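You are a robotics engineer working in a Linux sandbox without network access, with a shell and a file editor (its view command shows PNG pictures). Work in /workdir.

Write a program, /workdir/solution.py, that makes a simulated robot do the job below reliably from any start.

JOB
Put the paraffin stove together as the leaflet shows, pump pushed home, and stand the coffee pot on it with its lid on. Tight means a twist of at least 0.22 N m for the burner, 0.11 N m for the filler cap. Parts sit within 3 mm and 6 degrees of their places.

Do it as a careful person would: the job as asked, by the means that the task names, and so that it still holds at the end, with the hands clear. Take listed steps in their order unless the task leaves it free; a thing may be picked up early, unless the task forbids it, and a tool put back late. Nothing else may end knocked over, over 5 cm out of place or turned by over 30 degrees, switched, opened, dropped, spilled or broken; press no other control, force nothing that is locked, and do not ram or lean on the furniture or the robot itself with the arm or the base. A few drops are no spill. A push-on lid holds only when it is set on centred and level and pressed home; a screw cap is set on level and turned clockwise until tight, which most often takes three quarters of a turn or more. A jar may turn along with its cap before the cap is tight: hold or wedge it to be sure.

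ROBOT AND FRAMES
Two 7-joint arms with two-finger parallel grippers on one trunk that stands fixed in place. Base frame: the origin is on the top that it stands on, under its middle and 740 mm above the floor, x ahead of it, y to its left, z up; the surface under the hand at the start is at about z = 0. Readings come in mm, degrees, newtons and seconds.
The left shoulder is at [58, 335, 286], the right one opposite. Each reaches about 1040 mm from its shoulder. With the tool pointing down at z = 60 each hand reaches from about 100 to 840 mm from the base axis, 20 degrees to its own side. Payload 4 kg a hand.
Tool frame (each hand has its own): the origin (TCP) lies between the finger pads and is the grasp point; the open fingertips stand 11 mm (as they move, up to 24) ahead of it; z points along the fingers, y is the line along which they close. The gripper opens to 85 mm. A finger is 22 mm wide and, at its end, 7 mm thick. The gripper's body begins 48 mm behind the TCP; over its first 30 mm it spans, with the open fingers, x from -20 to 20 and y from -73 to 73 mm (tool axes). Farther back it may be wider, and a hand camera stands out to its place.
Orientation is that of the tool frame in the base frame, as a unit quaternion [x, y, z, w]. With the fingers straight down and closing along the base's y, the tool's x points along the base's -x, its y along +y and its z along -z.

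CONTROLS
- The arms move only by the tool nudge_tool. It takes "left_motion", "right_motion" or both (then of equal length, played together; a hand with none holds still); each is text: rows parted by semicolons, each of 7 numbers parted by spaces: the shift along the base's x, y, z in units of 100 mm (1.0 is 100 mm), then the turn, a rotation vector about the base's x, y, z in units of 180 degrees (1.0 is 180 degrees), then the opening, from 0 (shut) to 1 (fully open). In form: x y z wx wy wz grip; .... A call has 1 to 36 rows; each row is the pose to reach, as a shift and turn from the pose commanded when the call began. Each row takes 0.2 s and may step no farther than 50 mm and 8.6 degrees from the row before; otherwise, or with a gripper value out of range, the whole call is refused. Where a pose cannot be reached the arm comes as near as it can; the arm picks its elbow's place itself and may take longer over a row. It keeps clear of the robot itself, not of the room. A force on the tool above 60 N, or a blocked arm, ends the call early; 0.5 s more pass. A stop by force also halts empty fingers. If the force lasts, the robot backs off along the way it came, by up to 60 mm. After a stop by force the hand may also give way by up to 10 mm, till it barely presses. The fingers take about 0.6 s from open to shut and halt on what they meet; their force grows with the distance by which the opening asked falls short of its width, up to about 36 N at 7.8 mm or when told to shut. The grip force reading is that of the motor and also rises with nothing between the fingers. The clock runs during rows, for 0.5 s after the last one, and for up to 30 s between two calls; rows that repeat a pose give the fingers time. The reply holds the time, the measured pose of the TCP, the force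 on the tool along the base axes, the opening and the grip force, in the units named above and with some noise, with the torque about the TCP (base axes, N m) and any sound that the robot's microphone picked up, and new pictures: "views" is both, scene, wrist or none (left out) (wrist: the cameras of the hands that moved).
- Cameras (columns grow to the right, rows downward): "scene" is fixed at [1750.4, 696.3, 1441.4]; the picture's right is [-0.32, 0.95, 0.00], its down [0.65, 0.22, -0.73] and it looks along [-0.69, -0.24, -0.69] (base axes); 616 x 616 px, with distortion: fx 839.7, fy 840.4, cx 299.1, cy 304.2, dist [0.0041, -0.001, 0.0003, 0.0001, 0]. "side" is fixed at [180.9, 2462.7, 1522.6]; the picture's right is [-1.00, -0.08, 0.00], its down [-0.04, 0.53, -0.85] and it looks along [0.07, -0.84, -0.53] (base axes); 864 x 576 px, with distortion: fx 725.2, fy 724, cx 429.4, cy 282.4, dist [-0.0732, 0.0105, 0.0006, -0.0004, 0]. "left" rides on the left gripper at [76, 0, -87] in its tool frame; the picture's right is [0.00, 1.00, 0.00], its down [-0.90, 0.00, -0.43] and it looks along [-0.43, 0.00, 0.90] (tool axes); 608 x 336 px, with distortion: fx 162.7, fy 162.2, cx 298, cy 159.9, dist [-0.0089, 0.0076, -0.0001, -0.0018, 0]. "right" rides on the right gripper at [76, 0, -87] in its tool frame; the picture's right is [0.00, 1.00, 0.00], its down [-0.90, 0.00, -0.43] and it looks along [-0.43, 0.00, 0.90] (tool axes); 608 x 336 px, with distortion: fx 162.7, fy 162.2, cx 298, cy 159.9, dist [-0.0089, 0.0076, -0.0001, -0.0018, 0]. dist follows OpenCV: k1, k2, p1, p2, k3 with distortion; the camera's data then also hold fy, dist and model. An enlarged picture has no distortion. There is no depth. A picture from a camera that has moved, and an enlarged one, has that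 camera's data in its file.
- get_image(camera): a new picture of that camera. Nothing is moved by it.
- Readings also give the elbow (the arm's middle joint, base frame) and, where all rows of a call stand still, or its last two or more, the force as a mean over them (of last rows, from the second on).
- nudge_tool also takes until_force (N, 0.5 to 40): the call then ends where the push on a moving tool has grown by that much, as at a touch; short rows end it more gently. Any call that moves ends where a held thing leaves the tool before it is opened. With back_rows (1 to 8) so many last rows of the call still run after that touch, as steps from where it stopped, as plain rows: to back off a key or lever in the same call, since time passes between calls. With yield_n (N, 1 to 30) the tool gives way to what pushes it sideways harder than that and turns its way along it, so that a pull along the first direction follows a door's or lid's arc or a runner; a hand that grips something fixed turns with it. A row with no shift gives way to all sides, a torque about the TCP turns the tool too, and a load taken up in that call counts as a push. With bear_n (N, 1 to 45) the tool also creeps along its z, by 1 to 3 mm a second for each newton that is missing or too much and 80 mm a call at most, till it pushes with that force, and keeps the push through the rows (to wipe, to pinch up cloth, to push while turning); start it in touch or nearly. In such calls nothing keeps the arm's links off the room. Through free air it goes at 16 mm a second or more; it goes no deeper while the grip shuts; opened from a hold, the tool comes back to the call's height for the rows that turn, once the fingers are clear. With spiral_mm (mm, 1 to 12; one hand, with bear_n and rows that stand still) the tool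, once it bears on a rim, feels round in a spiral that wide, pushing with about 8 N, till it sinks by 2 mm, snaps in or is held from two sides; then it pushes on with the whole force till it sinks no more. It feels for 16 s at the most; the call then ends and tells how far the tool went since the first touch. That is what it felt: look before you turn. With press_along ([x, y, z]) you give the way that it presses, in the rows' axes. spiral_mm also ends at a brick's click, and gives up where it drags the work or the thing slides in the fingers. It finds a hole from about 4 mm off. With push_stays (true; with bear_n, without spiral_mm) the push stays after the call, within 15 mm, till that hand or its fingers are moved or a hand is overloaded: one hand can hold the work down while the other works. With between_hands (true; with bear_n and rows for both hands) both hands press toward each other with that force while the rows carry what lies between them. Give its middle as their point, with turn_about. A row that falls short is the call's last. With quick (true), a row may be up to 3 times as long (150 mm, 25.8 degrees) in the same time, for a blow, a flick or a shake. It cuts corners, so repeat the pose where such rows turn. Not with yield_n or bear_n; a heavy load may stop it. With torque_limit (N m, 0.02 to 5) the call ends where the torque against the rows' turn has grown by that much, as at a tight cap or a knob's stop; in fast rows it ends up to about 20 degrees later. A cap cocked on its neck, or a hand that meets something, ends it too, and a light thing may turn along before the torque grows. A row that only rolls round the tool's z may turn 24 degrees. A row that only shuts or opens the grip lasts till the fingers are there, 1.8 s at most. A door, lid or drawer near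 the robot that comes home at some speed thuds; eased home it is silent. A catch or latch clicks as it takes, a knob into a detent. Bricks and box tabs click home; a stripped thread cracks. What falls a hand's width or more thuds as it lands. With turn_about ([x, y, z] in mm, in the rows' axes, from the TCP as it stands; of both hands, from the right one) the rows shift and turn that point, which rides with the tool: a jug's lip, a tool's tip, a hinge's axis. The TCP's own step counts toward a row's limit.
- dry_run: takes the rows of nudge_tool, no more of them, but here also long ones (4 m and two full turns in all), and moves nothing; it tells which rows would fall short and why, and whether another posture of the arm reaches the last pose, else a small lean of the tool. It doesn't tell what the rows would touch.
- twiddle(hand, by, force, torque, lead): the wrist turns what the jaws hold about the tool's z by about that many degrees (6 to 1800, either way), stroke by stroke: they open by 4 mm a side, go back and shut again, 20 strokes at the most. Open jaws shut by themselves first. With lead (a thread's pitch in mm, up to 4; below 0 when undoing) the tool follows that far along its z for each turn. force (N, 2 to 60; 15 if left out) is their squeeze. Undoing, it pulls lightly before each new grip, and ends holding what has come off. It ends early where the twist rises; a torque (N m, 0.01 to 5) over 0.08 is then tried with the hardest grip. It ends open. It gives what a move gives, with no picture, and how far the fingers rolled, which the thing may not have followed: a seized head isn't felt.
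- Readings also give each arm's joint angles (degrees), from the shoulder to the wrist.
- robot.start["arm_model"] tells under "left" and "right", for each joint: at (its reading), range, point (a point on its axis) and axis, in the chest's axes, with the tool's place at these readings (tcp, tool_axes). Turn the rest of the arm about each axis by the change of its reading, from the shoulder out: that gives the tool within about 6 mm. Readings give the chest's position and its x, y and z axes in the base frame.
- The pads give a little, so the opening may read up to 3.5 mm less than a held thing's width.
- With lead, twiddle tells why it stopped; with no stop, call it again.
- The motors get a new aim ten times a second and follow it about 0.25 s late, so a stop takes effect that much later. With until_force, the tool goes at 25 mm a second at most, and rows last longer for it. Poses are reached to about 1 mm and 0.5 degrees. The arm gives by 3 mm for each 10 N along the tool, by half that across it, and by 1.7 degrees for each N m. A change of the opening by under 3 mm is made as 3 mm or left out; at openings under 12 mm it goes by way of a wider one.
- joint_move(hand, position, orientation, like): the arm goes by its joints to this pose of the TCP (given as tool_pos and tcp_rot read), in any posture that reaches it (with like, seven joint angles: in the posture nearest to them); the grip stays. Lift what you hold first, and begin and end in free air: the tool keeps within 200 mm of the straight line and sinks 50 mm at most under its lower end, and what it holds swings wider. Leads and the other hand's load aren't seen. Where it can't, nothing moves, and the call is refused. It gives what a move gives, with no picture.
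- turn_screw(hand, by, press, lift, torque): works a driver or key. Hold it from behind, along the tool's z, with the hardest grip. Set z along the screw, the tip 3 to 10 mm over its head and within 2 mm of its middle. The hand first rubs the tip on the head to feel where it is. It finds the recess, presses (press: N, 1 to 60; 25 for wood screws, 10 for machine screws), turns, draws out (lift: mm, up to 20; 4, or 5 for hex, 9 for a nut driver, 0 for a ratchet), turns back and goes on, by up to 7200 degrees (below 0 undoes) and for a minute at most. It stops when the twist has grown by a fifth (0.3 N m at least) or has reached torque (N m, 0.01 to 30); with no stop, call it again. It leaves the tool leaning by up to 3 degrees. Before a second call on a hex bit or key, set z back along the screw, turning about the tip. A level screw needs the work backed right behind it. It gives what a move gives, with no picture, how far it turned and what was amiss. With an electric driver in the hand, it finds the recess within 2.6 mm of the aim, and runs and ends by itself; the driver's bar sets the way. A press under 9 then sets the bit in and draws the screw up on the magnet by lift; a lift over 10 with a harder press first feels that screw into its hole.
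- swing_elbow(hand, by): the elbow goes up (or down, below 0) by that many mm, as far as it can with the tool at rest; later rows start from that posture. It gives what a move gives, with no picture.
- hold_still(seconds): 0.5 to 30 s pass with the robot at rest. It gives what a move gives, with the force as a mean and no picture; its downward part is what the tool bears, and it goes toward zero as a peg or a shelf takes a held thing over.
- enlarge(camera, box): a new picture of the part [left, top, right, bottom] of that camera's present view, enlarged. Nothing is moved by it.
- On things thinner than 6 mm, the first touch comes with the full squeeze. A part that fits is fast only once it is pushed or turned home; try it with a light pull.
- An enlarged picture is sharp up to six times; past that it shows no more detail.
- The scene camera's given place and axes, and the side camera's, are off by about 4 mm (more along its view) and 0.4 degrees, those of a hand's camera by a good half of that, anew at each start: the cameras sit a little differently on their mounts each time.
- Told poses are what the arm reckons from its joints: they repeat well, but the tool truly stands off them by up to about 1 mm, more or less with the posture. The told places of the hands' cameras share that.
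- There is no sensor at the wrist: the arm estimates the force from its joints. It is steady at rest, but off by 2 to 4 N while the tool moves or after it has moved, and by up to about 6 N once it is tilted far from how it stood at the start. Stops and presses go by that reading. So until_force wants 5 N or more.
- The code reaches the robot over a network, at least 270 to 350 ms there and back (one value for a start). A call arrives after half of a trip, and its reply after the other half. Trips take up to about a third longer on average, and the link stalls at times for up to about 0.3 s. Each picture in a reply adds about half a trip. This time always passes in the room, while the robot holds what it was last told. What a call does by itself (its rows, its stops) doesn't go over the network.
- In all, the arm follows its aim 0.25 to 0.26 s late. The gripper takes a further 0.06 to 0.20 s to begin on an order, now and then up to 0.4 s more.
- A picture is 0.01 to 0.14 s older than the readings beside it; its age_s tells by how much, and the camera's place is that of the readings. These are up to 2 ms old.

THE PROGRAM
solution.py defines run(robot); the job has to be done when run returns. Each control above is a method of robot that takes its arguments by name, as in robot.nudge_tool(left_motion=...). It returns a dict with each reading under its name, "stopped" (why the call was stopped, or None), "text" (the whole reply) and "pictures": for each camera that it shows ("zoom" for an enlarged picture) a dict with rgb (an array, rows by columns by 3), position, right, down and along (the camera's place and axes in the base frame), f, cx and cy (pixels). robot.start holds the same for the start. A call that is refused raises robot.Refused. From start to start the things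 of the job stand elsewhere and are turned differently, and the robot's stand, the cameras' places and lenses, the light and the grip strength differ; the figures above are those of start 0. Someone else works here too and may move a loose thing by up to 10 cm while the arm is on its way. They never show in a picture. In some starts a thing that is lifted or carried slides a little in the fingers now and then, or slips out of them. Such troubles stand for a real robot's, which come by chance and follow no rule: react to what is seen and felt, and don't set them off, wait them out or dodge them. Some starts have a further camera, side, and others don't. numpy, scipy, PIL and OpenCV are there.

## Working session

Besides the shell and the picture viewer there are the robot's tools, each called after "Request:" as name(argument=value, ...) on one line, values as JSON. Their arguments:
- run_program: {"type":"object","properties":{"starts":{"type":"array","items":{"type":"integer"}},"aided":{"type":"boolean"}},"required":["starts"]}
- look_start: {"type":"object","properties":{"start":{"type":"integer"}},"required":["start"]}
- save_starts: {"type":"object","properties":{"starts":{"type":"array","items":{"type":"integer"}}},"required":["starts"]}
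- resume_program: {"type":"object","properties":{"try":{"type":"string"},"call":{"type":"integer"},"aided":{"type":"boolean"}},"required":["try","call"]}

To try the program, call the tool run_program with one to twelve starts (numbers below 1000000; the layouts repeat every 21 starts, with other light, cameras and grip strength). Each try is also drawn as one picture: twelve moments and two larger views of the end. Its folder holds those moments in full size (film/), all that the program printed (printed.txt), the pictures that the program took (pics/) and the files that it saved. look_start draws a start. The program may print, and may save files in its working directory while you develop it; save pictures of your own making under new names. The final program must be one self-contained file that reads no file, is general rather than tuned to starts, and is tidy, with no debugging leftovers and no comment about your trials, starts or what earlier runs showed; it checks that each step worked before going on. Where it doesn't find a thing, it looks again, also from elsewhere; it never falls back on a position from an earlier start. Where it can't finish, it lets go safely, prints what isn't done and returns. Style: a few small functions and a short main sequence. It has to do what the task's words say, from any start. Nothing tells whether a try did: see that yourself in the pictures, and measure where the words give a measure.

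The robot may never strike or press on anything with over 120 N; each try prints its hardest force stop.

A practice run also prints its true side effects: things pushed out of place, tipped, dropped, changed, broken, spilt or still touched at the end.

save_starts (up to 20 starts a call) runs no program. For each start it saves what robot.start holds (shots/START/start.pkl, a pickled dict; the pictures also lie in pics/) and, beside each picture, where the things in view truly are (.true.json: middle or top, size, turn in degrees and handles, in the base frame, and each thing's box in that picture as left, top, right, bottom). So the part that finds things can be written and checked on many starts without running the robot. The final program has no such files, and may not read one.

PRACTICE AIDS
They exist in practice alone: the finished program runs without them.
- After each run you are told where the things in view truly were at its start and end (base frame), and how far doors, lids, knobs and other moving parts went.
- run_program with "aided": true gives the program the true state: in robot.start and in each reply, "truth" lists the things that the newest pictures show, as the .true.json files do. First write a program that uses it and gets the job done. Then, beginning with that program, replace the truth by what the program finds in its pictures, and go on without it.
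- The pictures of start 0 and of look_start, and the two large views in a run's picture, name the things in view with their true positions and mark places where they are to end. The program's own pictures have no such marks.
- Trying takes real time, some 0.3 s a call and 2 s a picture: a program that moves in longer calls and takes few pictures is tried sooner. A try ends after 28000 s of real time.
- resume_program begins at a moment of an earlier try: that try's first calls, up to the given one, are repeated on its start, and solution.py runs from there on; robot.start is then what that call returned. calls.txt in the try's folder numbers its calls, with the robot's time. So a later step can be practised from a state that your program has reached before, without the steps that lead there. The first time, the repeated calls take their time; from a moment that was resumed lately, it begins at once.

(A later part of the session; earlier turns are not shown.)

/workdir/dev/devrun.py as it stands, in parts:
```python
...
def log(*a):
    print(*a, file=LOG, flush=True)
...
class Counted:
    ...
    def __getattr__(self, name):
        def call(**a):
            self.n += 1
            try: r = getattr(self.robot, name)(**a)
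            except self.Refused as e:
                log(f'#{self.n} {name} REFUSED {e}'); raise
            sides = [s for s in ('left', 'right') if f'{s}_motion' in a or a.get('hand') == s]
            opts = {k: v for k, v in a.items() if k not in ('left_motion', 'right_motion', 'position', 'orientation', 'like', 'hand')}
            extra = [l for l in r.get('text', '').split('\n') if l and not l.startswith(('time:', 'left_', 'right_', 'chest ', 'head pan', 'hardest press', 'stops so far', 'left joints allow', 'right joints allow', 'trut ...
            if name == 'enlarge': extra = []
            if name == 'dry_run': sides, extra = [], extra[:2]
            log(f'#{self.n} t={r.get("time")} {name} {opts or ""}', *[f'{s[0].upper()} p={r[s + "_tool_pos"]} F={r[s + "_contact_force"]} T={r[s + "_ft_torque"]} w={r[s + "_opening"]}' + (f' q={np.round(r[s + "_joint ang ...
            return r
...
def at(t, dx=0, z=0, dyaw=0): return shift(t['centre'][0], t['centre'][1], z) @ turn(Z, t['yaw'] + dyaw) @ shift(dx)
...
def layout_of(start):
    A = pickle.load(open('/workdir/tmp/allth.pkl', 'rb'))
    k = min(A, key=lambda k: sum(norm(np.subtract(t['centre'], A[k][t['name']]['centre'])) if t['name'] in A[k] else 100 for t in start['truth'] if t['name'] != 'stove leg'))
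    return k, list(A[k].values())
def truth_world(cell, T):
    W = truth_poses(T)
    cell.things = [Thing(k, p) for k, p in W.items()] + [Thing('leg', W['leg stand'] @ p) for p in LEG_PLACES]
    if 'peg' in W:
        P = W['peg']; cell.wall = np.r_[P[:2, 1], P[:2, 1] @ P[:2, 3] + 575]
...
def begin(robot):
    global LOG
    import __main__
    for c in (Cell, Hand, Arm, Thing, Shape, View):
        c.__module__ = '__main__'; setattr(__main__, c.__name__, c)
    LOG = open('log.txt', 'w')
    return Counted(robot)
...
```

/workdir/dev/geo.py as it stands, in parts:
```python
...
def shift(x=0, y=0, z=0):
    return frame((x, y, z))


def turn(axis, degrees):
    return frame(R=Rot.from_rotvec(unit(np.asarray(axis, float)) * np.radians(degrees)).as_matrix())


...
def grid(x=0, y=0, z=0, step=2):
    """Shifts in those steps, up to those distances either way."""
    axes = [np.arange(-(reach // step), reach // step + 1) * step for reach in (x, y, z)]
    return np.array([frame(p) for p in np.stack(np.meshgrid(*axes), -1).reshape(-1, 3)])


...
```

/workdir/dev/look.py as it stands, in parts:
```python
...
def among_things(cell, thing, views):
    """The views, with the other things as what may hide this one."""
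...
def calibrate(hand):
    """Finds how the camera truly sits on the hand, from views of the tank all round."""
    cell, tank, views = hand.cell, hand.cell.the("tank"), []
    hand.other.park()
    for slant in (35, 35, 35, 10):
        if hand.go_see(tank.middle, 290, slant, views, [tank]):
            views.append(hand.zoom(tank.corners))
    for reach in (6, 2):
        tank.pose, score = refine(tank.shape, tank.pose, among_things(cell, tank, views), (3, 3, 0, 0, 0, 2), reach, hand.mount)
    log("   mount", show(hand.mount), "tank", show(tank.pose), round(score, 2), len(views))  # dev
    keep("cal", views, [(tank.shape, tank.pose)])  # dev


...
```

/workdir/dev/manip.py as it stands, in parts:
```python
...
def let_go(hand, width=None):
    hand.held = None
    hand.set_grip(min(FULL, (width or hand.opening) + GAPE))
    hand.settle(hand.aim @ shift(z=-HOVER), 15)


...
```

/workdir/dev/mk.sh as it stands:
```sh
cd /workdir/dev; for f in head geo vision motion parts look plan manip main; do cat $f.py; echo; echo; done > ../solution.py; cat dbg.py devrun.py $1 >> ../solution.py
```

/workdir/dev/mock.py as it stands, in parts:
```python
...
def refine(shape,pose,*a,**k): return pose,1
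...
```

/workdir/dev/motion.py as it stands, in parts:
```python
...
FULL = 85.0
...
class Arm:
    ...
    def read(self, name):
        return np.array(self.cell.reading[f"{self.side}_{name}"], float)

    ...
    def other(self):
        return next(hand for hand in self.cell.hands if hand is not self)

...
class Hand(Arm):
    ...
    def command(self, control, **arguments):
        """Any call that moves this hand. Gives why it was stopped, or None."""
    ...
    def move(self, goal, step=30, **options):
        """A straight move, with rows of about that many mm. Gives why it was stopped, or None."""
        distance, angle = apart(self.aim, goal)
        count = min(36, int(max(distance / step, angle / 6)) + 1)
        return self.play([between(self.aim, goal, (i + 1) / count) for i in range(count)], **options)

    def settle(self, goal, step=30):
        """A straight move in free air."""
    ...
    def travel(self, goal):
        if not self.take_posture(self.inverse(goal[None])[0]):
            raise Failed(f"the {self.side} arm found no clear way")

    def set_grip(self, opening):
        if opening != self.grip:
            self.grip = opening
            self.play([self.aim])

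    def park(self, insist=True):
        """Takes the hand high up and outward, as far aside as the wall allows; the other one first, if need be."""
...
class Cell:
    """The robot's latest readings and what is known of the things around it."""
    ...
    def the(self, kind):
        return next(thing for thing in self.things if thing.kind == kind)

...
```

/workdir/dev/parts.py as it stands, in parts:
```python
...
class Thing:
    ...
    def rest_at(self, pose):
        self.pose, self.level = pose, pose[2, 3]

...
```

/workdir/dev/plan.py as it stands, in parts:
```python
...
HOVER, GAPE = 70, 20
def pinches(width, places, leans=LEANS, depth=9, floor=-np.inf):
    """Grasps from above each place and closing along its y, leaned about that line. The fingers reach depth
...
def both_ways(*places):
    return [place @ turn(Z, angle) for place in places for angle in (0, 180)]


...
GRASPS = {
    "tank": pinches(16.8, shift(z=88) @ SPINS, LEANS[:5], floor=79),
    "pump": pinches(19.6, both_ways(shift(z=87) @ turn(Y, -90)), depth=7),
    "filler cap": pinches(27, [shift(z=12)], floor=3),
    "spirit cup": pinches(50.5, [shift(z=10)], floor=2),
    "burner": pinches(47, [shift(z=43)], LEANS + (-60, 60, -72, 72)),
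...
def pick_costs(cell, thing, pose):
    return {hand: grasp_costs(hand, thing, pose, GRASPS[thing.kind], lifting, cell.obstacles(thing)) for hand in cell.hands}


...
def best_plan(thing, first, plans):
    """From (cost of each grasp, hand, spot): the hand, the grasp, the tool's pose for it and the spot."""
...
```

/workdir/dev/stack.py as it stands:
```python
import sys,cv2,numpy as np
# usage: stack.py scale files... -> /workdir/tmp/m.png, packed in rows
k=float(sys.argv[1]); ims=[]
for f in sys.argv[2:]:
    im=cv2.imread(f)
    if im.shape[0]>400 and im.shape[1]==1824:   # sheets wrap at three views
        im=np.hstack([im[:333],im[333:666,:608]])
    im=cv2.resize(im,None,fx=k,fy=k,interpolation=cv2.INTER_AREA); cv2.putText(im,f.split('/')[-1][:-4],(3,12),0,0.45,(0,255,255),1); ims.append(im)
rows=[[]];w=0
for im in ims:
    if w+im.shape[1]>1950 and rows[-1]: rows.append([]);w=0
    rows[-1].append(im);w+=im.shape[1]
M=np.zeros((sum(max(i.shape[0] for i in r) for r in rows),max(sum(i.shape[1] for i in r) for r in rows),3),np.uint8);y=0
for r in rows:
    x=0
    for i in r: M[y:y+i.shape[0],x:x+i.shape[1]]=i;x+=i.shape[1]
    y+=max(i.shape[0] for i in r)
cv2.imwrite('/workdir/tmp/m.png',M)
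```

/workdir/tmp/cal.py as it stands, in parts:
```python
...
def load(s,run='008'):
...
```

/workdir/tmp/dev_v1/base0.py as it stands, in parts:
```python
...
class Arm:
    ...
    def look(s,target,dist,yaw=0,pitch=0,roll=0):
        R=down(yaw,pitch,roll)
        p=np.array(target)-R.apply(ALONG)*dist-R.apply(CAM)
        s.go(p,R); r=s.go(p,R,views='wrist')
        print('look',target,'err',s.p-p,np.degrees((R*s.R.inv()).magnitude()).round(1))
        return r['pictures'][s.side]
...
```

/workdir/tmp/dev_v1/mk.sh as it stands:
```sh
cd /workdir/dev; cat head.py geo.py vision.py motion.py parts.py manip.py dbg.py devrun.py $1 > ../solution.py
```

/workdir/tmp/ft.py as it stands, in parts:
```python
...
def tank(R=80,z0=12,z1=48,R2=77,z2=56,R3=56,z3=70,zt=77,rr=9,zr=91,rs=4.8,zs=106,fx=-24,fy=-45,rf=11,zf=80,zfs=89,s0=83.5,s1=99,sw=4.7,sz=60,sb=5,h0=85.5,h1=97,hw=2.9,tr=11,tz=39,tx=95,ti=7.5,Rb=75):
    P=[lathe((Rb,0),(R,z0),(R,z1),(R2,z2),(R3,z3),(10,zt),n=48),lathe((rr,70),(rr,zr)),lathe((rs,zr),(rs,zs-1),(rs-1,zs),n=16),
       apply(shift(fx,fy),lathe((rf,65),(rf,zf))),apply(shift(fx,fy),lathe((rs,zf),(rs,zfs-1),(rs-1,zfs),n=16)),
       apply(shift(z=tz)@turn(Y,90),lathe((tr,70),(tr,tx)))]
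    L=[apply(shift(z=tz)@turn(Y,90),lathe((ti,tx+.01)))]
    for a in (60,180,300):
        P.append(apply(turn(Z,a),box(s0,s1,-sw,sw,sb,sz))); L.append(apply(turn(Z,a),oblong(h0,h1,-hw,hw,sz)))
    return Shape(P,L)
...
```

```bash
cd /workdir; grep -v enlarge runs/020_start13/log.txt | sed 's/ypr//g; s/  */ /g; s/\[ /[/g; s/ \]/]/g' | tail -32 | cut -c1-400
```

```text
#31 t=125.1 joint_move L p=[675.5, 244.4, 406.7] F=[-2.5, -5.3, 0.2] T=[0.43, -0.04, 0.25] w=85.2 q=[30, 29, 2, 67, 46, 73, -62] 
#32 t=129.3 joint_move L p=[657.9, -163.0, 70.2] F=[-1.9, -4.8, 0.2] T=[0.5, 0.0, 0.47] w=85.2 q=[55, 63, 0, 74, 91, 40, -124] 
 located burner 0.73 [766.53 -168.91 8.17] [171.35 67.87 -4.18] moved [0.7 -0.01 -0.25] [-0.05 -0.55 0.44] [0.73 0.73 0.73 0.72]
#34 t=131.4 nudge_tool L p=[691.5, -163.6, 47.8] F=[-2.4, -5.9, -0.2] T=[0.74, -0.11, 0.72] w=67.2 
#35 t=133.5 nudge_tool {'until_force': 12} L p=[716.9, -164.9, 30.7] F=[-3.2, -6.5, 0.6] T=[0.63, 0.01, 0.77] w=67.2 
#36 t=135.5 nudge_tool L p=[716.7, -165.2, 31.2] F=[-3.0, -6.1, 1.0] T=[0.63, 0.03, 0.74] w=47.6 
#37 t=137.7 nudge_tool L p=[717.0, -165.3, 91.3] F=[-2.5, -5.3, -2.1] T=[0.45, -0.19, 0.53] w=47.6 
#38 t=139.5 hold_still {'seconds': 1} 
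[-2.4 -5.6 -1.8] [0.48 -0.1 0.62]
#39 t=141.9 joint_move L p=[717.7, -165.3, 230.7] F=[-2.8, -4.8, -2.6] T=[0.66, -0.27, 0.46] w=47.6 q=[50, 54, 1, 61, 64, 41, -87] 
#40 t=149.1 joint_move L p=[360.0, -22.4, 230.3] F=[-0.4, -0.7, -2.7] T=[0.32, -0.1, -0.02] w=47.6 q=[53, 32, -2, 79, 8, 80, 33] 
#41 t=151.1 joint_move L p=[360.3, -22.4, 114.6] F=[-0.1, -1.3, -0.7] T=[0.16, -0.06, 0.07] w=47.6 q=[54, 40, 0, 88, 8, 62, 32] 
#42 t=152.4 nudge_tool L p=[360.0, -23.0, 79.8] F=[-0.2, -0.7, -0.8] T=[0.07, -0.01, 0.03] w=47.6 
 located burner 0.77 [360.05 -19.53 24.75] [89.84 0.26 0.55] moved [0.96 -0.25 -0.09] [-0.03 0.21 0.52] [0.77 0.77 0.45 0.59]
#44 t=154.3 nudge_tool L p=[359.0, -24.3, 62.7] F=[-0.5, -0.7, -1.7] T=[0.18, 0.04, 0.05] w=47.6 
#45 t=156.6 nudge_tool {'until_force': 6} L p=[359.2, -23.9, 54.6] F=[-0.2, -2.5, 0.2] T=[0.43, 0.01, 0.12] w=47.6 stopped in row 6 (left hand): the force on the tool changed by as much as was asked; the commanded pose now lies on the row's line, as far along as the tool got
#46 t=157.9 nudge_tool L p=[359.1, -23.9, 54.6] F=[-0.2, -2.5, -0.2] T=[0.44, 0.01, 0.11] w=67.7 
#47 t=159.9 nudge_tool L p=[359.0, -39.1, 123.2] F=[-1.3, -0.9, -1.6] T=[0.24, -0.09, 0.02] w=67.7 
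 located burner 0.80 [359.33 -21.14 -0.11] [90.14 -0. -0.] moved [-1.14 0.67 -0.11] [0.14 -0. -0.] [0.8 0.8 0.38 0.35]
######
plan pot left 20.2 grasp 194 first 10.3 [480. -240. 0.] [90. 0. 0.]
#49 t=172.2 nudge_tool L p=[359.1, -39.0, 122.9] F=[-1.3, -0.8, -1.5] T=[0.23, -0.1, 0.02] w=85.2 
#50 t=173.6 joint_move L p=[360.5, -37.9, 160.2] F=[-0.5, -1.9, -2.4] T=[0.26, -0.09, 0.01] w=85.2 q=[55, 37, -1, 83, 8, 70, 31] 
#51 t=177.3 joint_move L p=[664.1, -124.0, 93.5] F=[-2.7, -1.1, -1.3] T=[0.13, -0.2, 0.15] w=85.2 q=[36, 52, 0, 76, -4, 18, 29] 
#52 t=181.0 joint_move L p=[938.5, 101.1, 159.9] F=[-3.2, -6.9, 0.3] T=[0.21, 0.1, 0.86] w=85.2 q=[18, 67, 1, 69, -14, -35, 24] 
#53 t=182.4 joint_move L p=[938.7, 100.4, 74.7] F=[-2.8, -5.9, 0.3] T=[0.36, 0.06, 0.68] w=85.2 q=[18, 77, 1, 64, -13, -40, 22] 
 located pot 0.47 [1001. -0.29 0.31] [78.14 0. -0.] moved [0.49 1.13 0.31] [0.14 0. -0.] [0.47 0.47 0.47 0.47]
#55 t=184.9 nudge_tool L p=[975.5, 95.1, 66.5] F=[-3.6, -5.9, 0.7] T=[0.24, 0.25, 0.83] w=30.0 
#56 t=187.1 nudge_tool {'until_force': 12} L p=[1004.6, 90.0, 59.7] F=[-3.9, -6.3, 0.6] T=[0.26, 0.12, 0.81] w=30.0 
#57 t=188.5 nudge_tool L p=[1005.7, 88.1, 65.3] F=[-3.6, -7.6, 3.0] T=[-0.34, 0.21, 0.87] w=12.8 
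#58 t=191.3 nudge_tool L p=[998.8, 92.2, 85.3] F=[-2.5, -6.9, -3.3] T=[0.62, 0.07, 0.95] w=10.8 stopped in row 7 (left hand): the arm was blocked; the commanded pose is now the measured one
FAILED the left hand was stopped on its way
```

```bash
cd /workdir; grep -v enlarge runs/020_start4/log.txt | sed 's/ypr//g; s/  */ /g; s/\[ /[/g; s/ \]/]/g' | sed -n '16,200p' | grep -v joint_move | cut -c1-250 | head -40; ls runs/020_start4/film runs/020_start13
```

```text
 mount [6.25 1.65 -0.12] [0.17 -0.22 0.2] tank [507.11 225.31 -0.] [136.56 0. 0.] 0.44 4
 located burner 0.61 [237.66 -121.37 19.12] [-90.41 68.81 2.76] moved [10.71 26.63 26.46] [-22.72 20.59 84.83] [0.17 0.6 0.61 0.59]
######
trouble 10.4
######
plan burner right 7.7 grasp 2 first 7.2 [380. -40. 0.] [0. 0. 0.]
 located burner 0.81 [239.33 -121.26 20.71] [-91.55 67.54 1.95] moved [-1.52 1.7 0.38] [-0.37 -1.29 0.24] [0.7 0.55 0.81 0.59]
#41 t=130.0 nudge_tool R p=[236.5, -202.6, 45.7] F=[-0.5, 0.6, 1.6] T=[-0.47, 0.06, 0.06] w=67.2 
#42 t=132.1 nudge_tool {'until_force': 12} R p=[236.7, -172.8, 39.4] F=[-0.4, 1.1, 1.9] T=[-0.53, -0.1, 0.19] w=67.2 
#43 t=134.0 nudge_tool R p=[236.8, -172.9, 39.3] F=[0.4, 0.9, 2.1] T=[-0.62, -0.07, 0.33] w=47.2 
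#44 t=136.4 nudge_tool R p=[236.6, -173.4, 99.2] F=[-2.3, 1.6, 0.5] T=[-0.55, -0.08, -0.1] w=47.2 
#45 t=138.2 hold_still {'seconds': 1} 
[-2.6 1.6 0.7] [-0.57 -0.09 -0.14]
#50 t=151.6 nudge_tool R p=[377.3, -38.7, 79.3] F=[0.8, 0.6, 0.2] T=[0.02, -0.02, 0.0] w=46.9 
 located burner 0.73 [378.2 -40.39 22.79] [134.76 1.98 -0.41] moved [0.93 1.17 -1.64] [-0.13 1.79 -0.52] [0.73 0.46 0.75 0.49]
#52 t=153.6 nudge_tool R p=[380.7, -39.8, 64.3] F=[0.7, -0.4, 0.0] T=[0.19, 0.0, 0.07] w=46.9 
#53 t=155.8 nudge_tool {'until_force': 6} R p=[380.8, -39.6, 58.3] F=[0.8, -0.6, 2.6] T=[0.08, 0.0, 0.05] w=46.9 stopped in row 6 (right hand): the force on the tool changed by as much as was asked; the commanded pose now lies on the row's line, as f
#54 t=157.2 nudge_tool R p=[380.9, -39.6, 58.4] F=[0.2, -0.8, 2.4] T=[0.11, -0.09, 0.1] w=67.2 
#55 t=159.1 nudge_tool R p=[370.3, -33.2, 127.4] F=[1.2, -0.9, 1.4] T=[0.14, 0.03, -0.13] w=67.2 
 located burner 0.69 [380.49 -40.03 0.91] [135.09 -0. -0.] moved [-0.37 -0.32 0.91] [0.09 -0. -0.] [0.69 0.69 0.33 0.3]
######
plan pot left 0.7 grasp 126 first 0.3 [500. 40. 0.] [135. 0. 0.]
 located pot 0.52 [612.63 558.87 -0.11] [88.34 -0. -0.] moved [-1.11 -0.67 -0.11] [0.34 -0. -0.] [0.52 0.53 0.52 0.32]
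#63 t=188.3 nudge_tool L p=[637.0, 571.5, 124.3] F=[1.4, 0.3, -0.7] T=[0.05, 0.23, -0.1] w=24.8 
#64 t=190.6 nudge_tool {'until_force': 12} L p=[645.6, 577.3, 95.7] F=[0.4, 0.3, -2.0] T=[0.05, 0.0, -0.06] w=24.8 
#65 t=192.1 nudge_tool L p=[645.6, 577.2, 95.9] F=[0.5, 0.3, -1.5] T=[0.04, -0.04, -0.08] w=4.5 
#66 t=194.6 nudge_tool L p=[646.1, 576.9, 157.1] F=[0.8, 0.5, -0.6] T=[0.17, 0.09, -0.05] w=0.0 stopped in row 7 (left hand): the held thing left the tool; the commanded pose is now the measured one
FAILED the pot slipped out of the fingers
######
plan lid left 0.9 grasp 1 first 0.4 None
#67 t=196.9 nudge_tool L p=[646.1, 576.9, 156.9] F=[0.7, 0.7, -0.7] T=[0.15, 0.06, -0.08] w=85.0 
 located lid 0.78 [375.55 377.89 -0.25] [-18.96 -0. -0.] moved [0.56 0.07 -0.25] [0.04 -0. -0.] [0.78 0.78 0.78 0.72]
#70 t=202.2 nudge_tool L p=[379.2, 369.6, 79.8] F=[1.7, 0.3, 0.5] T=[-0.07, 0.16, -0.04] w=42.3 
#71 t=204.2 nudge_tool {'until_force': 12} L p=[376.9, 375.2, 50.6] F=[1.0, 0.5, 0.1] T=[0.06, 0.22, -0.07] w=42.3 
#72 t=205.7 nudge_tool L p=[376.7, 375.2, 50.4] F=[0.8, 0.4, 0.1] T=[0.07, 0.18, -0.07] w=22.0 
#73 t=207.8 nudge_tool L p=[377.2, 375.0, 111.2] F=[1.4, 1.5, -0.6] T=[-0.05, 0.14, -0.03] w=22.0 
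 located pot 0.08 [614.72 551.45 0.68] [80.83 -0. -0.] moved [-7.22 -2.05 0.68] [-7.51 0. -0.] [0.03 0.08 0.07 0.07]
FAILED the pot is not where it was
runs/020_start13:
calls.txt
film
film.png
fit001_cal.jpg
fit002_cal.jpg
fit003_burner.jpg
fit004_burner.jpg
fit005_burner.jpg
fit006_burner.jpg
fit007_pot.jpg
fits.pkl
log.txt
pics
printed.txt
solution.py

runs/020_start4/film:
00_0s.png
01_14s.png
02_32s.png
03_45s.png
04_63s.png
05_84s.png
06_98s.png
07_127s.png
08_144s.png
09_175s.png
10_208s.png
11_226s.png
```

View /workdir/runs/020_start13/film.png

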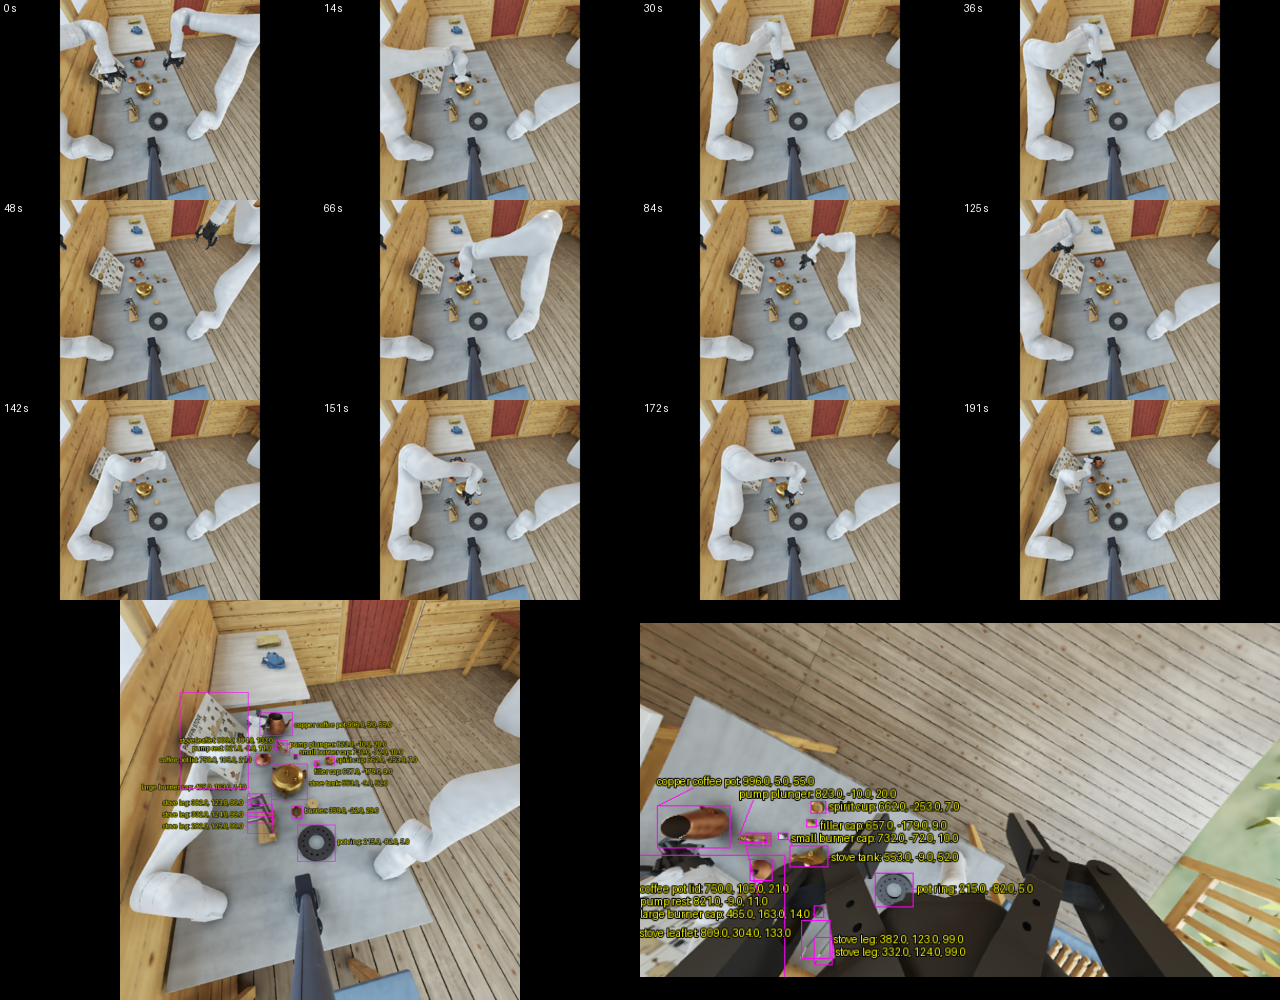

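```bash
cd /workdir; grep mount runs/020*/log.txt runs/019*/log.txt | sed 's/  */ /g'; python3 dev/stack.py 0.75 runs/020_start4/fit001_cal.jpg runs/020_start4/fit002_cal.jpg
```

```text
runs/020_start13/log.txt: mount [-0.54 0.31 4.59] ypr [0.06 0.03 0.12] tank [555.82 -9.87 0. ] ypr [-18.08 -0. -0. ] 0.68 4
runs/020_start13/log.txt: mount [ 2.56 3.48 -4.17] ypr [ 0.08 0.28 -0.15] tank [555.56 -10.54 0. ] ypr [-17.86 -0. -0. ] 0.6 4
runs/020_start17/log.txt: mount [-1.09 -0.47 1.39] ypr [-0.06 0.37 -0.17] tank [167.76 -87.01 0. ] ypr [-179.05 0. 0. ] 0.61 4
runs/020_start17/log.txt: mount [-0.95 -1.23 1.08] ypr [-0.79 0.47 0.05] tank [168.36 -87.03 0. ] ypr [-178.67 0. -0. ] 0.55 4
runs/020_start4/log.txt: mount [-0.22 0.2 1.57] ypr [ 0.04 -0.07 0.13] tank [507.74 226.13 0. ] ypr [137.1 0. -0. ] 0.61 4
runs/020_start4/log.txt: mount [ 6.25 1.65 -0.12] ypr [ 0.17 -0.22 0.2 ] tank [507.11 225.31 -0. ] ypr [136.56 0. 0. ] 0.44 4
runs/019_start7/log.txt: mount [ 1.11 0.95 -0.63] ypr [-0.02 0.04 -0.01] tank [378.8 35.83 0. ] ypr [-0.92 -0. 0. ] 0.59 4
runs/019_start7/log.txt: mount [-1.19 0.75 -2.05] ypr [-0.53 0.66 0.01] tank [378.87 35.92 0. ] ypr [-0.04 -0. 0. ] 0.65 4
```

View /workdir/tmp/m.png

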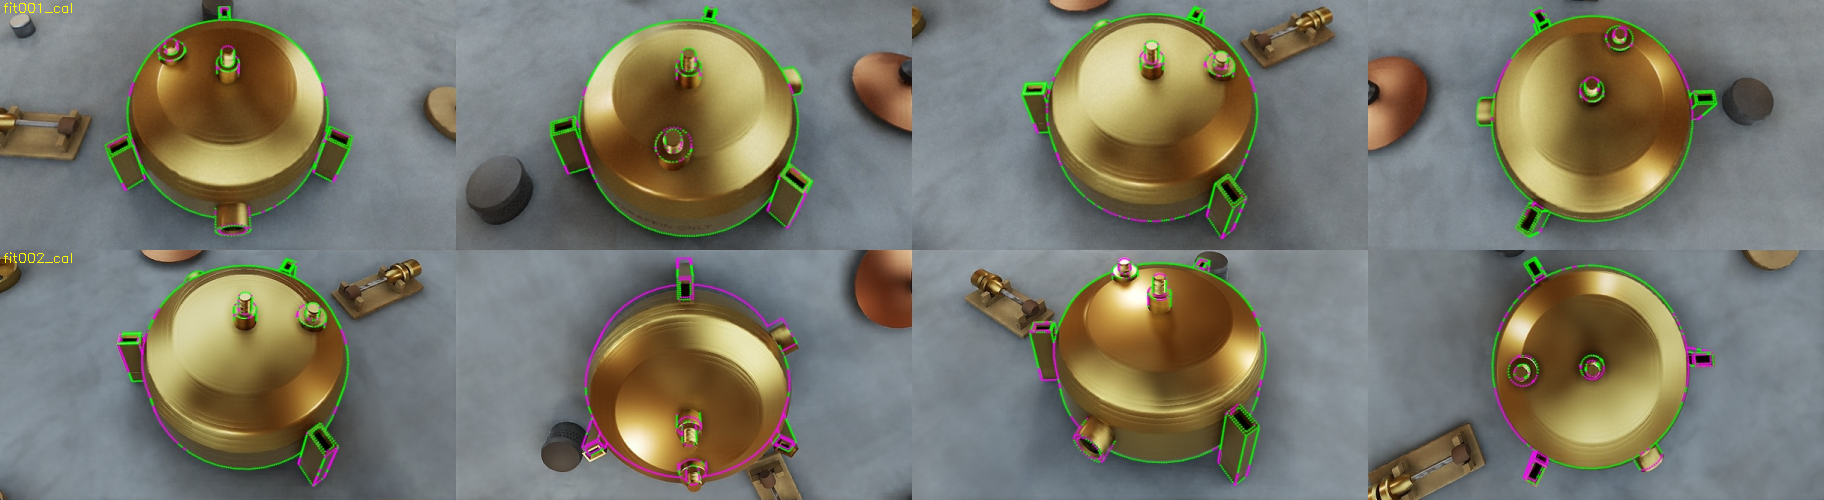

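```bash
cd /workdir; python3 - <<'EOF'
import pickle
A=pickle.load(open('/workdir/tmp/allth.pkl','rb'))
A[13]['stove leaflet']=dict(name='stove leaflet',centre=[809,304,133],yaw=-9.0+90)
print(A[9]['stove leaflet'])
A[13]['stove leaflet']['yaw']=-9.0
pickle.dump(A,open('/workdir/tmp/allth.pkl','wb'))
EOF
python3 - <<'EOF'
p=open('/workdir/dev/look.py').read()
old=p[p.index("    for reach in (6, 2):"):p.index('    log("   mount"')]
new='''    views, fits = among_things(cell, tank, views), []
    for start in grid(4, 4, step=4):
        hand.mount[:], pose = start, tank.pose
        for reach in (5, 2):
            pose, score = refine(tank.shape, pose, views, (3, 3, 0, 0, 0, 2), reach, hand.mount)
        fits.append((score, pose, hand.mount.copy()))
    score, tank.pose, hand.mount[:] = max(fits, key=lambda fit: fit[0])
    log("   fits", np.round([f[0] for f in fits], 2))  # dev
'''
open('/workdir/dev/look.py','w').write(p.replace(old,new))
d=open('/workdir/dev/devrun.py').read()
d=d.replace('''w={r[s + "_opening"]}\'''','''w={r[s + "_opening"]} g={r[s + "_finger_force"]}\'''')
open('/workdir/dev/devrun.py','w').write(d)
EOF
cat > dev/e8.py <<'EOF'
def true_pot(hand):
    r = hand.cell.call('get_image', camera=hand.side)
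    t = [t for t in r.get('truth', []) if 'coffee pot' in t['name'] and 'lid' not in t['name']]
    return t[0] if t else None
def run(robot):
    global LAX
    LAX = True
    robot = begin(robot); cell = Cell(robot)
    k, T = layout_of(robot.start); truth_world(cell, T)
    pot = cell.the('pot')
    rim = both_ways(*[turn(Z, a) @ shift(43, 0, 82) @ turn(Y, -20) @ turn(Z, 90) for a in (60, 90, 120, 150, 210, 240, 270, 300)])
    outer = lambda a: [g._replace(pose=g.pose @ turn(Z, b)) for g in pinches(10.2, [shift(90.3, 0, 57) @ turn(Y, -14.4) @ turn(Z, x) for x in a], (66,), depth=14) for b in (0, 180)]
    tests = dict(deep=pinches(4.3, rim, (0,), depth=22), bar=pinches(10.2, both_ways(shift(70, 0, 77.5)), (0,), depth=18),
                 slant=pinches(10.2, both_ways(shift(80, 0, 72)), (-45, 45), depth=18), shallow=pinches(4.3, rim, (0,), depth=9))
    for name, grasps in tests.items():
        log('######', name); GRASPS['pot'] = grasps
        first = pick_costs(cell, pot, pot.pose)
        try:
            hand, grasp, tool, _ = best_plan(pot, first, [(first[h][0], h, None) for h in cell.hands])
            hand.other.park(); hand.set_grip(FULL); hand.travel(tool @ shift(z=-HOVER))
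            hand.grip = grasp.width + GAPE; hand.settle(tool @ shift(z=-30)); hand.move(tool, 5, until_force=12); hand.set_grip(0)
            for z in (5, 12, 20, 35):
                hand.move(shift(z=z) @ tool, 3); t = true_pot(hand); log('   z', z, t and (t['centre'], t['yaw'], t['tilt']))
                if hand.opening < 1 or t['tilt'] > 20: break
            hand.command('hold_still', seconds=2); hand.aim = shift(z=z) @ tool
            hand.move(tool, 3); let_go(hand); t = true_pot(hand); log('   after', t['centre'], t['yaw'], t['tilt'])
            pot.rest_at(at(t))
        except Failed as e: log('FAILED', e)
EOF
sh dev/mk.sh e8.py
```

```text
{'name': 'stove leaflet', 'centre': [684.0, 294.0, 133.0], 'size': [420.0, 193.0, 265.0], 'yaw': -1.0, 'tilt': 0, 'foot_top_z': [0.0, 265.0], 'box': [323, 127, 578, 351]}
```

Request:
run_program(starts=[7], aided=true)

```text
start 7: the program ran to its end; ended at 144 s after 78 calls; force stops 0; side effects: none; picture: runs/021_start7/film.png
truly, at the start (base frame, mm): stove tank middle [377.0, 35.0, 52.0], turned -1.0 degrees; pump plunger middle [176.0, -182.0, 20.0], turned 31.0 degrees; spirit cup middle [202.0, -58.0, 7.0], turned 49.0 degrees; small burner cap middle [375.0, -110.0, 10.0], turned -164.0 degrees; large burner cap middle [159.0, 117.0, 14.0], turned 35.0 degrees; stove leg middle [485.0, 250.0, 99.0], turned -149.0 degrees; stove leg middle [459.0, 293.0, 99.0], turned -149.0 degrees; stove leg middle [433.0, 336.0, 99.0], turned -149.0 degrees; pot ring middle [344.0, 561.0, 5.0], turned -151.0 degrees; copper coffee pot middle [451.0, -338.0, 46.0], turned 104.0 degrees; coffee pot lid middle [488.0, -142.0, 21.0], turned 65.0 degrees; filler cap middle [219.0, 168.0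, 9.0], turned 162.0 degrees; burner middle [201.0, 418.0, 20.0], turned 121.0 degrees; stove leaflet middle [684.0, -111.0, 133.0], turned -90.0 degrees; leg stand middle [454.0, 290.0, 23.0], turned -59.0 degrees; burner peg middle [245.0, 245.0, 12.0], turned -90.0 degrees
truly, at the end (base frame, mm): stove tank middle [377.0, 35.0, 52.0], turned -1.0 degrees; pump plunger middle [176.0, -182.0, 20.0], turned 31.0 degrees; spirit cup middle [202.0, -58.0, 7.0], turned 49.0 degrees; small burner cap middle [375.0, -110.0, 10.0], turned -164.0 degrees; large burner cap middle [159.0, 117.0, 14.0], turned 35.0 degrees; stove leg middle [485.0, 250.0, 99.0], turned -149.0 degrees; stove leg middle [459.0, 293.0, 99.0], turned -149.0 degrees; stove leg middle [433.0, 336.0, 99.0], turned -149.0 degrees; pot ring middle [344.0, 561.0, 5.0], turned -151.0 degrees; copper coffee pot middle [447.0, -333.0, 46.0], turned 104.0 degrees; coffee pot lid middle [488.0, -142.0, 21.0], turned 65.0 degrees; filler cap middle [219.0, 168.0, 9.0], turned 162.0 degrees; burner middle [201.0, 418.0, 20.0], turned 121.0 degrees; stove leaflet middle [684.0, -111.0, 133.0], turned -90.0 degrees; pump rest middle [177.0, -181.0, 11.0], turned -60.0 degrees
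```

```bash
cd /workdir; grep -v "enlarge\|get_image\|joint_move" runs/021_start7/log.txt | sed 's/ypr//g; s/  */ /g; s/\[ /[/g; s/ \]/]/g; s/nudge_tool//; s/t=[0-9.]* //' | cut -c1-170
```

```text
###### deep
plan pot right 0.3 grasp 2 first 0.3 None
#4  R p=[419.7, -345.7, 112.1] F=[-0.8, -1.8, 0.0] T=[0.31, 0.03, -0.04] w=24.5 g=0.1 
#5  {'until_force': 12} R p=[409.6, -348.4, 83.8] F=[-0.6, 0.1, -0.8] T=[0.04, 0.14, 0.11] w=24.5 g=0.0 
#6  R p=[409.7, -348.3, 84.0] F=[-0.1, 0.4, 0.4] T=[0.01, 0.32, 0.08] w=3.2 g=34.2 
#7  R p=[409.2, -348.8, 87.8] F=[-0.2, -1.8, -3.2] T=[0.28, 0.17, -0.1] w=3.2 g=33.8 
 z 5 ([449.0, -339.0, 50.0], 104.0, 0)
#9  R p=[410.0, -348.1, 95.9] F=[-0.7, -1.5, -5.5] T=[0.25, 0.27, -0.13] w=3.2 g=33.5 
 z 12 ([449.0, -338.0, 58.0], 104.0, 0)
#11  R p=[409.8, -347.6, 104.5] F=[-1.1, -0.5, -4.8] T=[0.06, 0.16, -0.05] w=3.2 g=33.4 
 z 20 ([449.0, -338.0, 66.0], 104.0, 0)
#13  R p=[410.4, -348.5, 119.4] F=[0.1, -1.4, -3.1] T=[0.2, 0.26, -0.05] w=3.2 g=33.8 
 z 35 ([450.0, -338.0, 81.0], 104.0, 0)
#15 hold_still {'seconds': 2} 
#16  R p=[409.6, -347.7, 84.2] F=[-1.3, -1.9, -2.8] T=[0.36, 0.09, 0.03] w=3.2 g=33.8 
#17  R p=[409.7, -347.7, 84.2] F=[-1.7, -1.3, -0.5] T=[0.32, -0.07, 0.08] w=22.9 g=0.2 
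#18  R p=[433.2, -342.0, 150.2] F=[0.2, -0.8, -0.6] T=[0.07, 0.3, -0.04] w=22.9 g=0.1 
 after [450.0, -338.0, 46.0] 104.0 0
###### bar
plan pot right 0.1 grasp 0 first 0.1 None
#20  R p=[432.8, -342.2, 149.6] F=[0.3, -0.7, -0.7] T=[0.04, 0.34, -0.04] w=85.1 g=0.0 
#23  R p=[432.7, -270.5, 114.1] F=[-0.7, -0.7, -0.3] T=[0.02, -0.16, 0.06] w=30.8 g=0.1 
#24  {'until_force': 12} R p=[433.2, -270.4, 83.9] F=[0.2, -0.3, -0.5] T=[0.04, 0.21, 0.06] w=30.8 g=0.0 
#25  R p=[433.2, -270.4, 84.0] F=[0.6, -0.3, -0.3] T=[-0.13, 0.15, 0.15] w=10.4 g=37.9 
#26  R p=[432.7, -269.9, 87.9] F=[-0.8, -0.7, -4.2] T=[0.38, -0.11, -0.04] w=10.4 g=38.2 
 z 5 ([449.0, -337.0, 49.0], 104.0, 1)
#28  R p=[433.1, -270.0, 95.9] F=[0.0, -1.4, -3.9] T=[0.34, 0.24, -0.03] w=10.4 g=38.0 
 z 12 ([450.0, -337.0, 56.0], 104.0, 1)
#30  R p=[433.6, -269.9, 104.1] F=[-0.3, -0.4, -3.2] T=[0.3, 0.01, 0.05] w=10.4 g=38.2 
 z 20 ([450.0, -337.0, 64.0], 104.0, 2)
#32  R p=[433.0, -269.6, 119.1] F=[0.1, -1.3, -3.2] T=[0.36, 0.12, 0.04] w=10.4 g=37.6 
 z 35 ([450.0, -336.0, 79.0], 104.0, 2)
#34 hold_still {'seconds': 2} 
#35  R p=[433.5, -269.4, 85.5] F=[-0.1, 0.6, 0.4] T=[-0.01, -0.04, 0.03] w=10.4 g=37.5 
#36  R p=[433.3, -269.6, 85.5] F=[0.7, -1.8, 0.4] T=[0.2, 0.19, 0.15] w=30.8 g=0.2 
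#37  R p=[432.8, -270.0, 153.9] F=[-0.2, 0.4, -0.2] T=[-0.1, 0.02, 0.13] w=30.8 g=0.1 
 after [450.0, -336.0, 46.0] 104.0 0
###### slant
plan pot right 4.4 grasp 0 first 4.4 None
#39  R p=[432.9, -270.2, 153.8] F=[0.2, -0.4, -0.6] T=[0.03, 0.07, 0.09] w=85.1 g=0.0 
#43  R p=[436.9, -283.2, 97.8] F=[-0.6, -1.5, -0.5] T=[0.43, 0.21, -0.05] w=30.8 g=0.0 
#44  {'until_force': 12} R p=[432.1, -263.1, 76.7] F=[-1.5, -2.6, 0.8] T=[0.22, 0.06, -0.21] w=30.8 g=0.1 
#45  R p=[431.9, -263.0, 77.2] F=[-1.3, -1.4, 0.7] T=[0.31, 0.33, -0.16] w=10.8 g=38.0 
#46  R p=[431.7, -262.8, 80.4] F=[-0.4, -2.6, -4.5] T=[0.55, 0.39, -0.18] w=10.8 g=37.9 
 z 5 ([449.0, -332.0, 47.0], 104.0, 2)
#48  R p=[431.8, -262.4, 87.9] F=[0.0, -3.1, -3.4] T=[0.68, 0.44, -0.17] w=10.8 g=37.8 
 z 12 ([448.0, -331.0, 50.0], 104.0, 5)
#50  R p=[431.6, -262.6, 96.6] F=[-0.8, -0.7, -3.5] T=[0.42, 0.3, -0.19] w=10.8 g=37.7 
 z 20 ([448.0, -329.0, 53.0], 104.0, 8)
#52  R p=[431.8, -262.5, 111.3] F=[-0.5, -1.8, -3.7] T=[0.51, 0.27, -0.16] w=10.8 g=37.8 
 z 35 ([447.0, -325.0, 59.0], 104.0, 14)
#54 hold_still {'seconds': 2} 
#55  R p=[431.4, -262.6, 77.2] F=[-0.4, -1.4, 1.8] T=[-0.07, 0.33, -0.14] w=10.8 g=38.0 
#56  R p=[431.8, -263.0, 76.2] F=[0.3, -3.7, -1.0] T=[0.47, 0.35, -0.08] w=30.4 g=0.1 
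#57  R p=[443.8, -311.2, 126.6] F=[0.6, -2.7, -1.5] T=[0.54, 0.34, 0.13] w=30.4 g=0.0 
 after [449.0, -333.0, 46.0] 104.0 0
###### shallow
plan pot right 0.3 grasp 2 first 0.3 None
#59  R p=[443.5, -310.8, 125.9] F=[0.3, -2.9, -1.5] T=[0.6, 0.33, 0.12] w=85.1 g=0.0 
#63  R p=[422.5, -339.4, 124.5] F=[0.1, -1.0, -1.0] T=[0.21, 0.21, 0.05] w=24.8 g=0.1 
#64  {'until_force': 12} R p=[412.2, -342.1, 96.2] F=[-0.9, -1.5, -0.6] T=[0.22, 0.12, 0.05] w=24.8 g=0.0 
#65  R p=[412.2, -342.0, 96.2] F=[-1.1, -2.2, -0.4] T=[0.13, -0.04, -0.02] w=3.6 g=34.1 
#66  R p=[412.1, -341.9, 100.1] F=[-0.5, -0.5, -4.6] T=[-0.01, 0.22, 0.0] w=3.6 g=34.6 
 z 5 ([447.0, -333.0, 50.0], 104.0, 0)
#68  R p=[412.8, -342.4, 108.2] F=[1.4, -2.0, -4.0] T=[0.11, 0.49, -0.09] w=3.6 g=34.2 
 z 12 ([448.0, -334.0, 58.0], 104.0, 0)
#70  R p=[412.6, -342.4, 116.4] F=[-0.9, -2.0, -3.8] T=[0.13, 0.16, -0.06] w=3.6 g=34.4 
 z 20 ([448.0, -333.0, 66.0], 104.0, 0)
#72  R p=[412.6, -341.5, 131.2] F=[-0.1, -1.0, -4.9] T=[0.04, 0.3, 0.0] w=3.6 g=34.5 
 z 35 ([447.0, -333.0, 81.0], 104.0, 0)
#74 hold_still {'seconds': 2} 
#75  R p=[412.0, -342.4, 96.5] F=[-0.2, -1.5, -3.4] T=[0.05, 0.31, -0.02] w=3.6 g=35.1 
#76  R p=[412.1, -341.8, 96.6] F=[-0.1, -1.5, -1.1] T=[0.13, 0.23, 0.0] w=23.9 g=0.1 
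#77  R p=[435.6, -336.1, 162.3] F=[0.3, -0.6, -1.2] T=[0.22, 0.3, 0.08] w=23.9 g=0.0 
 after [447.0, -333.0, 46.0] 104.0 0
```

```bash
cd /workdir; cat > dev/e8.py <<'EOF'
def true_of(hand, name):
    r = hand.cell.call('get_image', camera=hand.side)
    t = [t for t in r.get('truth', []) if t['name'] == name]
    return t[0] if t else None
def run(robot):
    global LAX
    LAX = True
    robot = begin(robot); cell = Cell(robot)
    k, T = layout_of(robot.start); truth_world(cell, T)
    rim = both_ways(*[turn(Z, a) @ shift(43, 0, 82) @ turn(Y, -20) @ turn(Z, 90) for a in (60, 90, 120, 150, 210, 240, 270, 300)])
    deep, shallow = pinches(4.3, rim, (0,), depth=22), pinches(4.3, rim, (0,), depth=9)
    tests = [('pot', 'deep', deep), ('pot', 'shallow', shallow)] * 3 + [('tank', 'riser', GRASPS['tank'])] * 3
    for kind, name, grasps in tests:
        log('######', name); GRASPS[kind] = grasps; thing = cell.the(kind); tn = dict(pot='copper coffee pot', tank='stove tank')[kind]
        first = pick_costs(cell, thing, thing.pose)
        try:
            hand, grasp, tool, _ = best_plan(thing, first, [(first[h][0], h, None) for h in cell.hands])
            hand.other.park(); hand.set_grip(FULL); hand.travel(tool @ shift(z=-HOVER))
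            hand.grip = grasp.width + GAPE; hand.settle(tool @ shift(z=-30)); hand.move(tool, 5, until_force=12); hand.set_grip(0)
            hand.move(shift(z=60) @ tool, 10); w1 = hand.opening
            if w1 > 1: hand.travel(shift(z=140) @ tool)
            t = true_of(hand, tn); log('   RESULT', name, w1, hand.opening, t and (t['centre'], t['yaw'], t['tilt']))
            if hand.opening > 1:
                hand.settle(shift(z=20) @ tool); hand.move(tool, 3, until_force=6); let_go(hand)
            t = true_of(hand, tn); log('   after', t['centre'], t['yaw'], t['tilt'])
            thing.rest_at(at(t, 2.5 * (kind == 'tank')))
        except Failed as e: log('FAILED', e)
EOF
sh dev/mk.sh e8.py
```

```text
(no output)
```

Request:
run_program(starts=[17,4], aided=true)

```text
start 17: the program ran to its end; ended at 204 s after 121 calls; force stops 0; side effects: none; picture: runs/022_start17/film.png
truly, at the start (base frame, mm): stove tank middle [171.0, -87.0, 52.0], turned -179.0 degrees; pump plunger middle [176.0, -265.0, 20.0], turned -6.0 degrees; spirit cup middle [443.0, -84.0, 7.0], turned -35.0 degrees; small burner cap middle [443.0, -321.0, 10.0], turned -91.0 degrees; large burner cap middle [271.0, -272.0, 14.0], turned -142.0 degrees; stove leg middle [346.0, 62.0, 99.0], turned 147.0 degrees; stove leg middle [373.0, 104.0, 99.0], turned 147.0 degrees; stove leg middle [400.0, 147.0, 99.0], turned 147.0 degrees; pot ring middle [286.0, 324.0, 5.0], turned 106.0 degrees; copper coffee pot middle [346.0, -520.0, 46.0], turned 124.0 degrees; coffee pot lid middle [392.0, -209.0, 21.0], turned 153.0 degrees; filler cap middle [204.0, 159.0, 9.0], turned 144.0 degrees; burner middle [412.0, -37.0, 20.0], turned -97.0 degrees; leg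 stand middle [368.0, 108.0, 23.0], turned -123.0 degrees; stove leaflet middle [618.0, -319.0, 133.0], turned -91.0 degrees
truly, at the end (base frame, mm): stove tank middle [170.0, -86.0, 52.0], turned -179.0 degrees; pump plunger middle [176.0, -265.0, 20.0], turned -6.0 degrees; spirit cup middle [443.0, -84.0, 7.0], turned -35.0 degrees; small burner cap middle [443.0, -321.0, 10.0], turned -91.0 degrees; large burner cap middle [271.0, -272.0, 14.0], turned -142.0 degrees; stove leg middle [346.0, 62.0, 99.0], turned 147.0 degrees; stove leg middle [373.0, 104.0, 99.0], turned 147.0 degrees; stove leg middle [400.0, 147.0, 99.0], turned 147.0 degrees; pot ring middle [286.0, 324.0, 5.0], turned 106.0 degrees; copper coffee pot middle [340.0, -525.0, 46.0], turned 124.0 degrees; coffee pot lid middle [392.0, -209.0, 21.0], turned 153.0 degrees; filler cap middle [204.0, 159.0, 9.0], turned 144.0 degrees; burner middle [412.0, -37.0, 20.0], turned -97.0 degrees; pump rest middle [177.0, -264.0, 11.0], turned -97.0 degrees; burner peg middle [195.0, 95.0, 12.0], turned -90.0 degrees; leg stand middle [368.0, 108.0, 23.0], turned -123.0 degrees

start 4: the program ran to its end; ended at 192 s after 115 calls; force stops 0; side effects: none; picture: runs/022_start4/film.png
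truly, at the start (base frame, mm): stove tank middle [510.0, 225.0, 52.0], turned 137.0 degrees; pump plunger middle [628.0, 360.0, 20.0], turned 132.0 degrees; spirit cup middle [202.0, 266.0, 7.0], turned -6.0 degrees; small burner cap middle [763.0, 314.0, 10.0], turned 103.0 degrees; large burner cap middle [618.0, 133.0, 14.0], turned 63.0 degrees; stove leg middle [213.0, 92.0, 99.0], turned -36.0 degrees; stove leg middle [183.0, 52.0, 99.0], turned -36.0 degrees; stove leg middle [154.0, 11.0, 99.0], turned -36.0 degrees; pot ring middle [269.0, -177.0, 5.0], turned -17.0 degrees; copper coffee pot middle [612.0, 560.0, 46.0], turned 88.0 degrees; coffee pot lid middle [375.0, 378.0, 21.0], turned -19.0 degrees; filler cap middle [67.0, 82.0, 9.0], turned 92.0 degrees; burner middle [236.0, -148.0, 30.0], turned 86.0 degrees; burner peg middle [361.0, 71.0, 12.0], turned 45.0 degrees; stove leaflet middle [284.0, 596.0, 133.0], turned 46.0 degrees; leg stand middle [188.0, 49.0, 23.0], turned 54.0 degrees
truly, at the end (base frame, mm): stove tank middle [509.0, 225.0, 52.0], turned 137.0 degrees; pump plunger middle [628.0, 360.0, 20.0], turned 132.0 degrees; spirit cup middle [202.0, 266.0, 7.0], turned -6.0 degrees; small burner cap middle [763.0, 314.0, 10.0], turned 103.0 degrees; large burner cap middle [618.0, 133.0, 14.0], turned 63.0 degrees; stove leg middle [213.0, 92.0, 99.0], turned -36.0 degrees; stove leg middle [183.0, 52.0, 99.0], turned -36.0 degrees; stove leg middle [154.0, 11.0, 99.0], turned -36.0 degrees; pot ring middle [269.0, -177.0, 5.0], turned -17.0 degrees; copper coffee pot middle [603.0, 570.0, 46.0], turned 81.0 degrees; coffee pot lid middle [375.0, 378.0, 21.0], turned -19.0 degrees; filler cap middle [67.0, 82.0, 9.0], turned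 92.0 degrees; burner middle [236.0, -148.0, 30.0], turned 86.0 degrees; pump rest middle [626.0, 360.0, 11.0], turned 41.0 degrees; burner peg middle [361.0, 71.0, 12.0], turned 45.0 degrees; leg stand middle [188.0, 49.0, 23.0], turned 54.0 degrees
```

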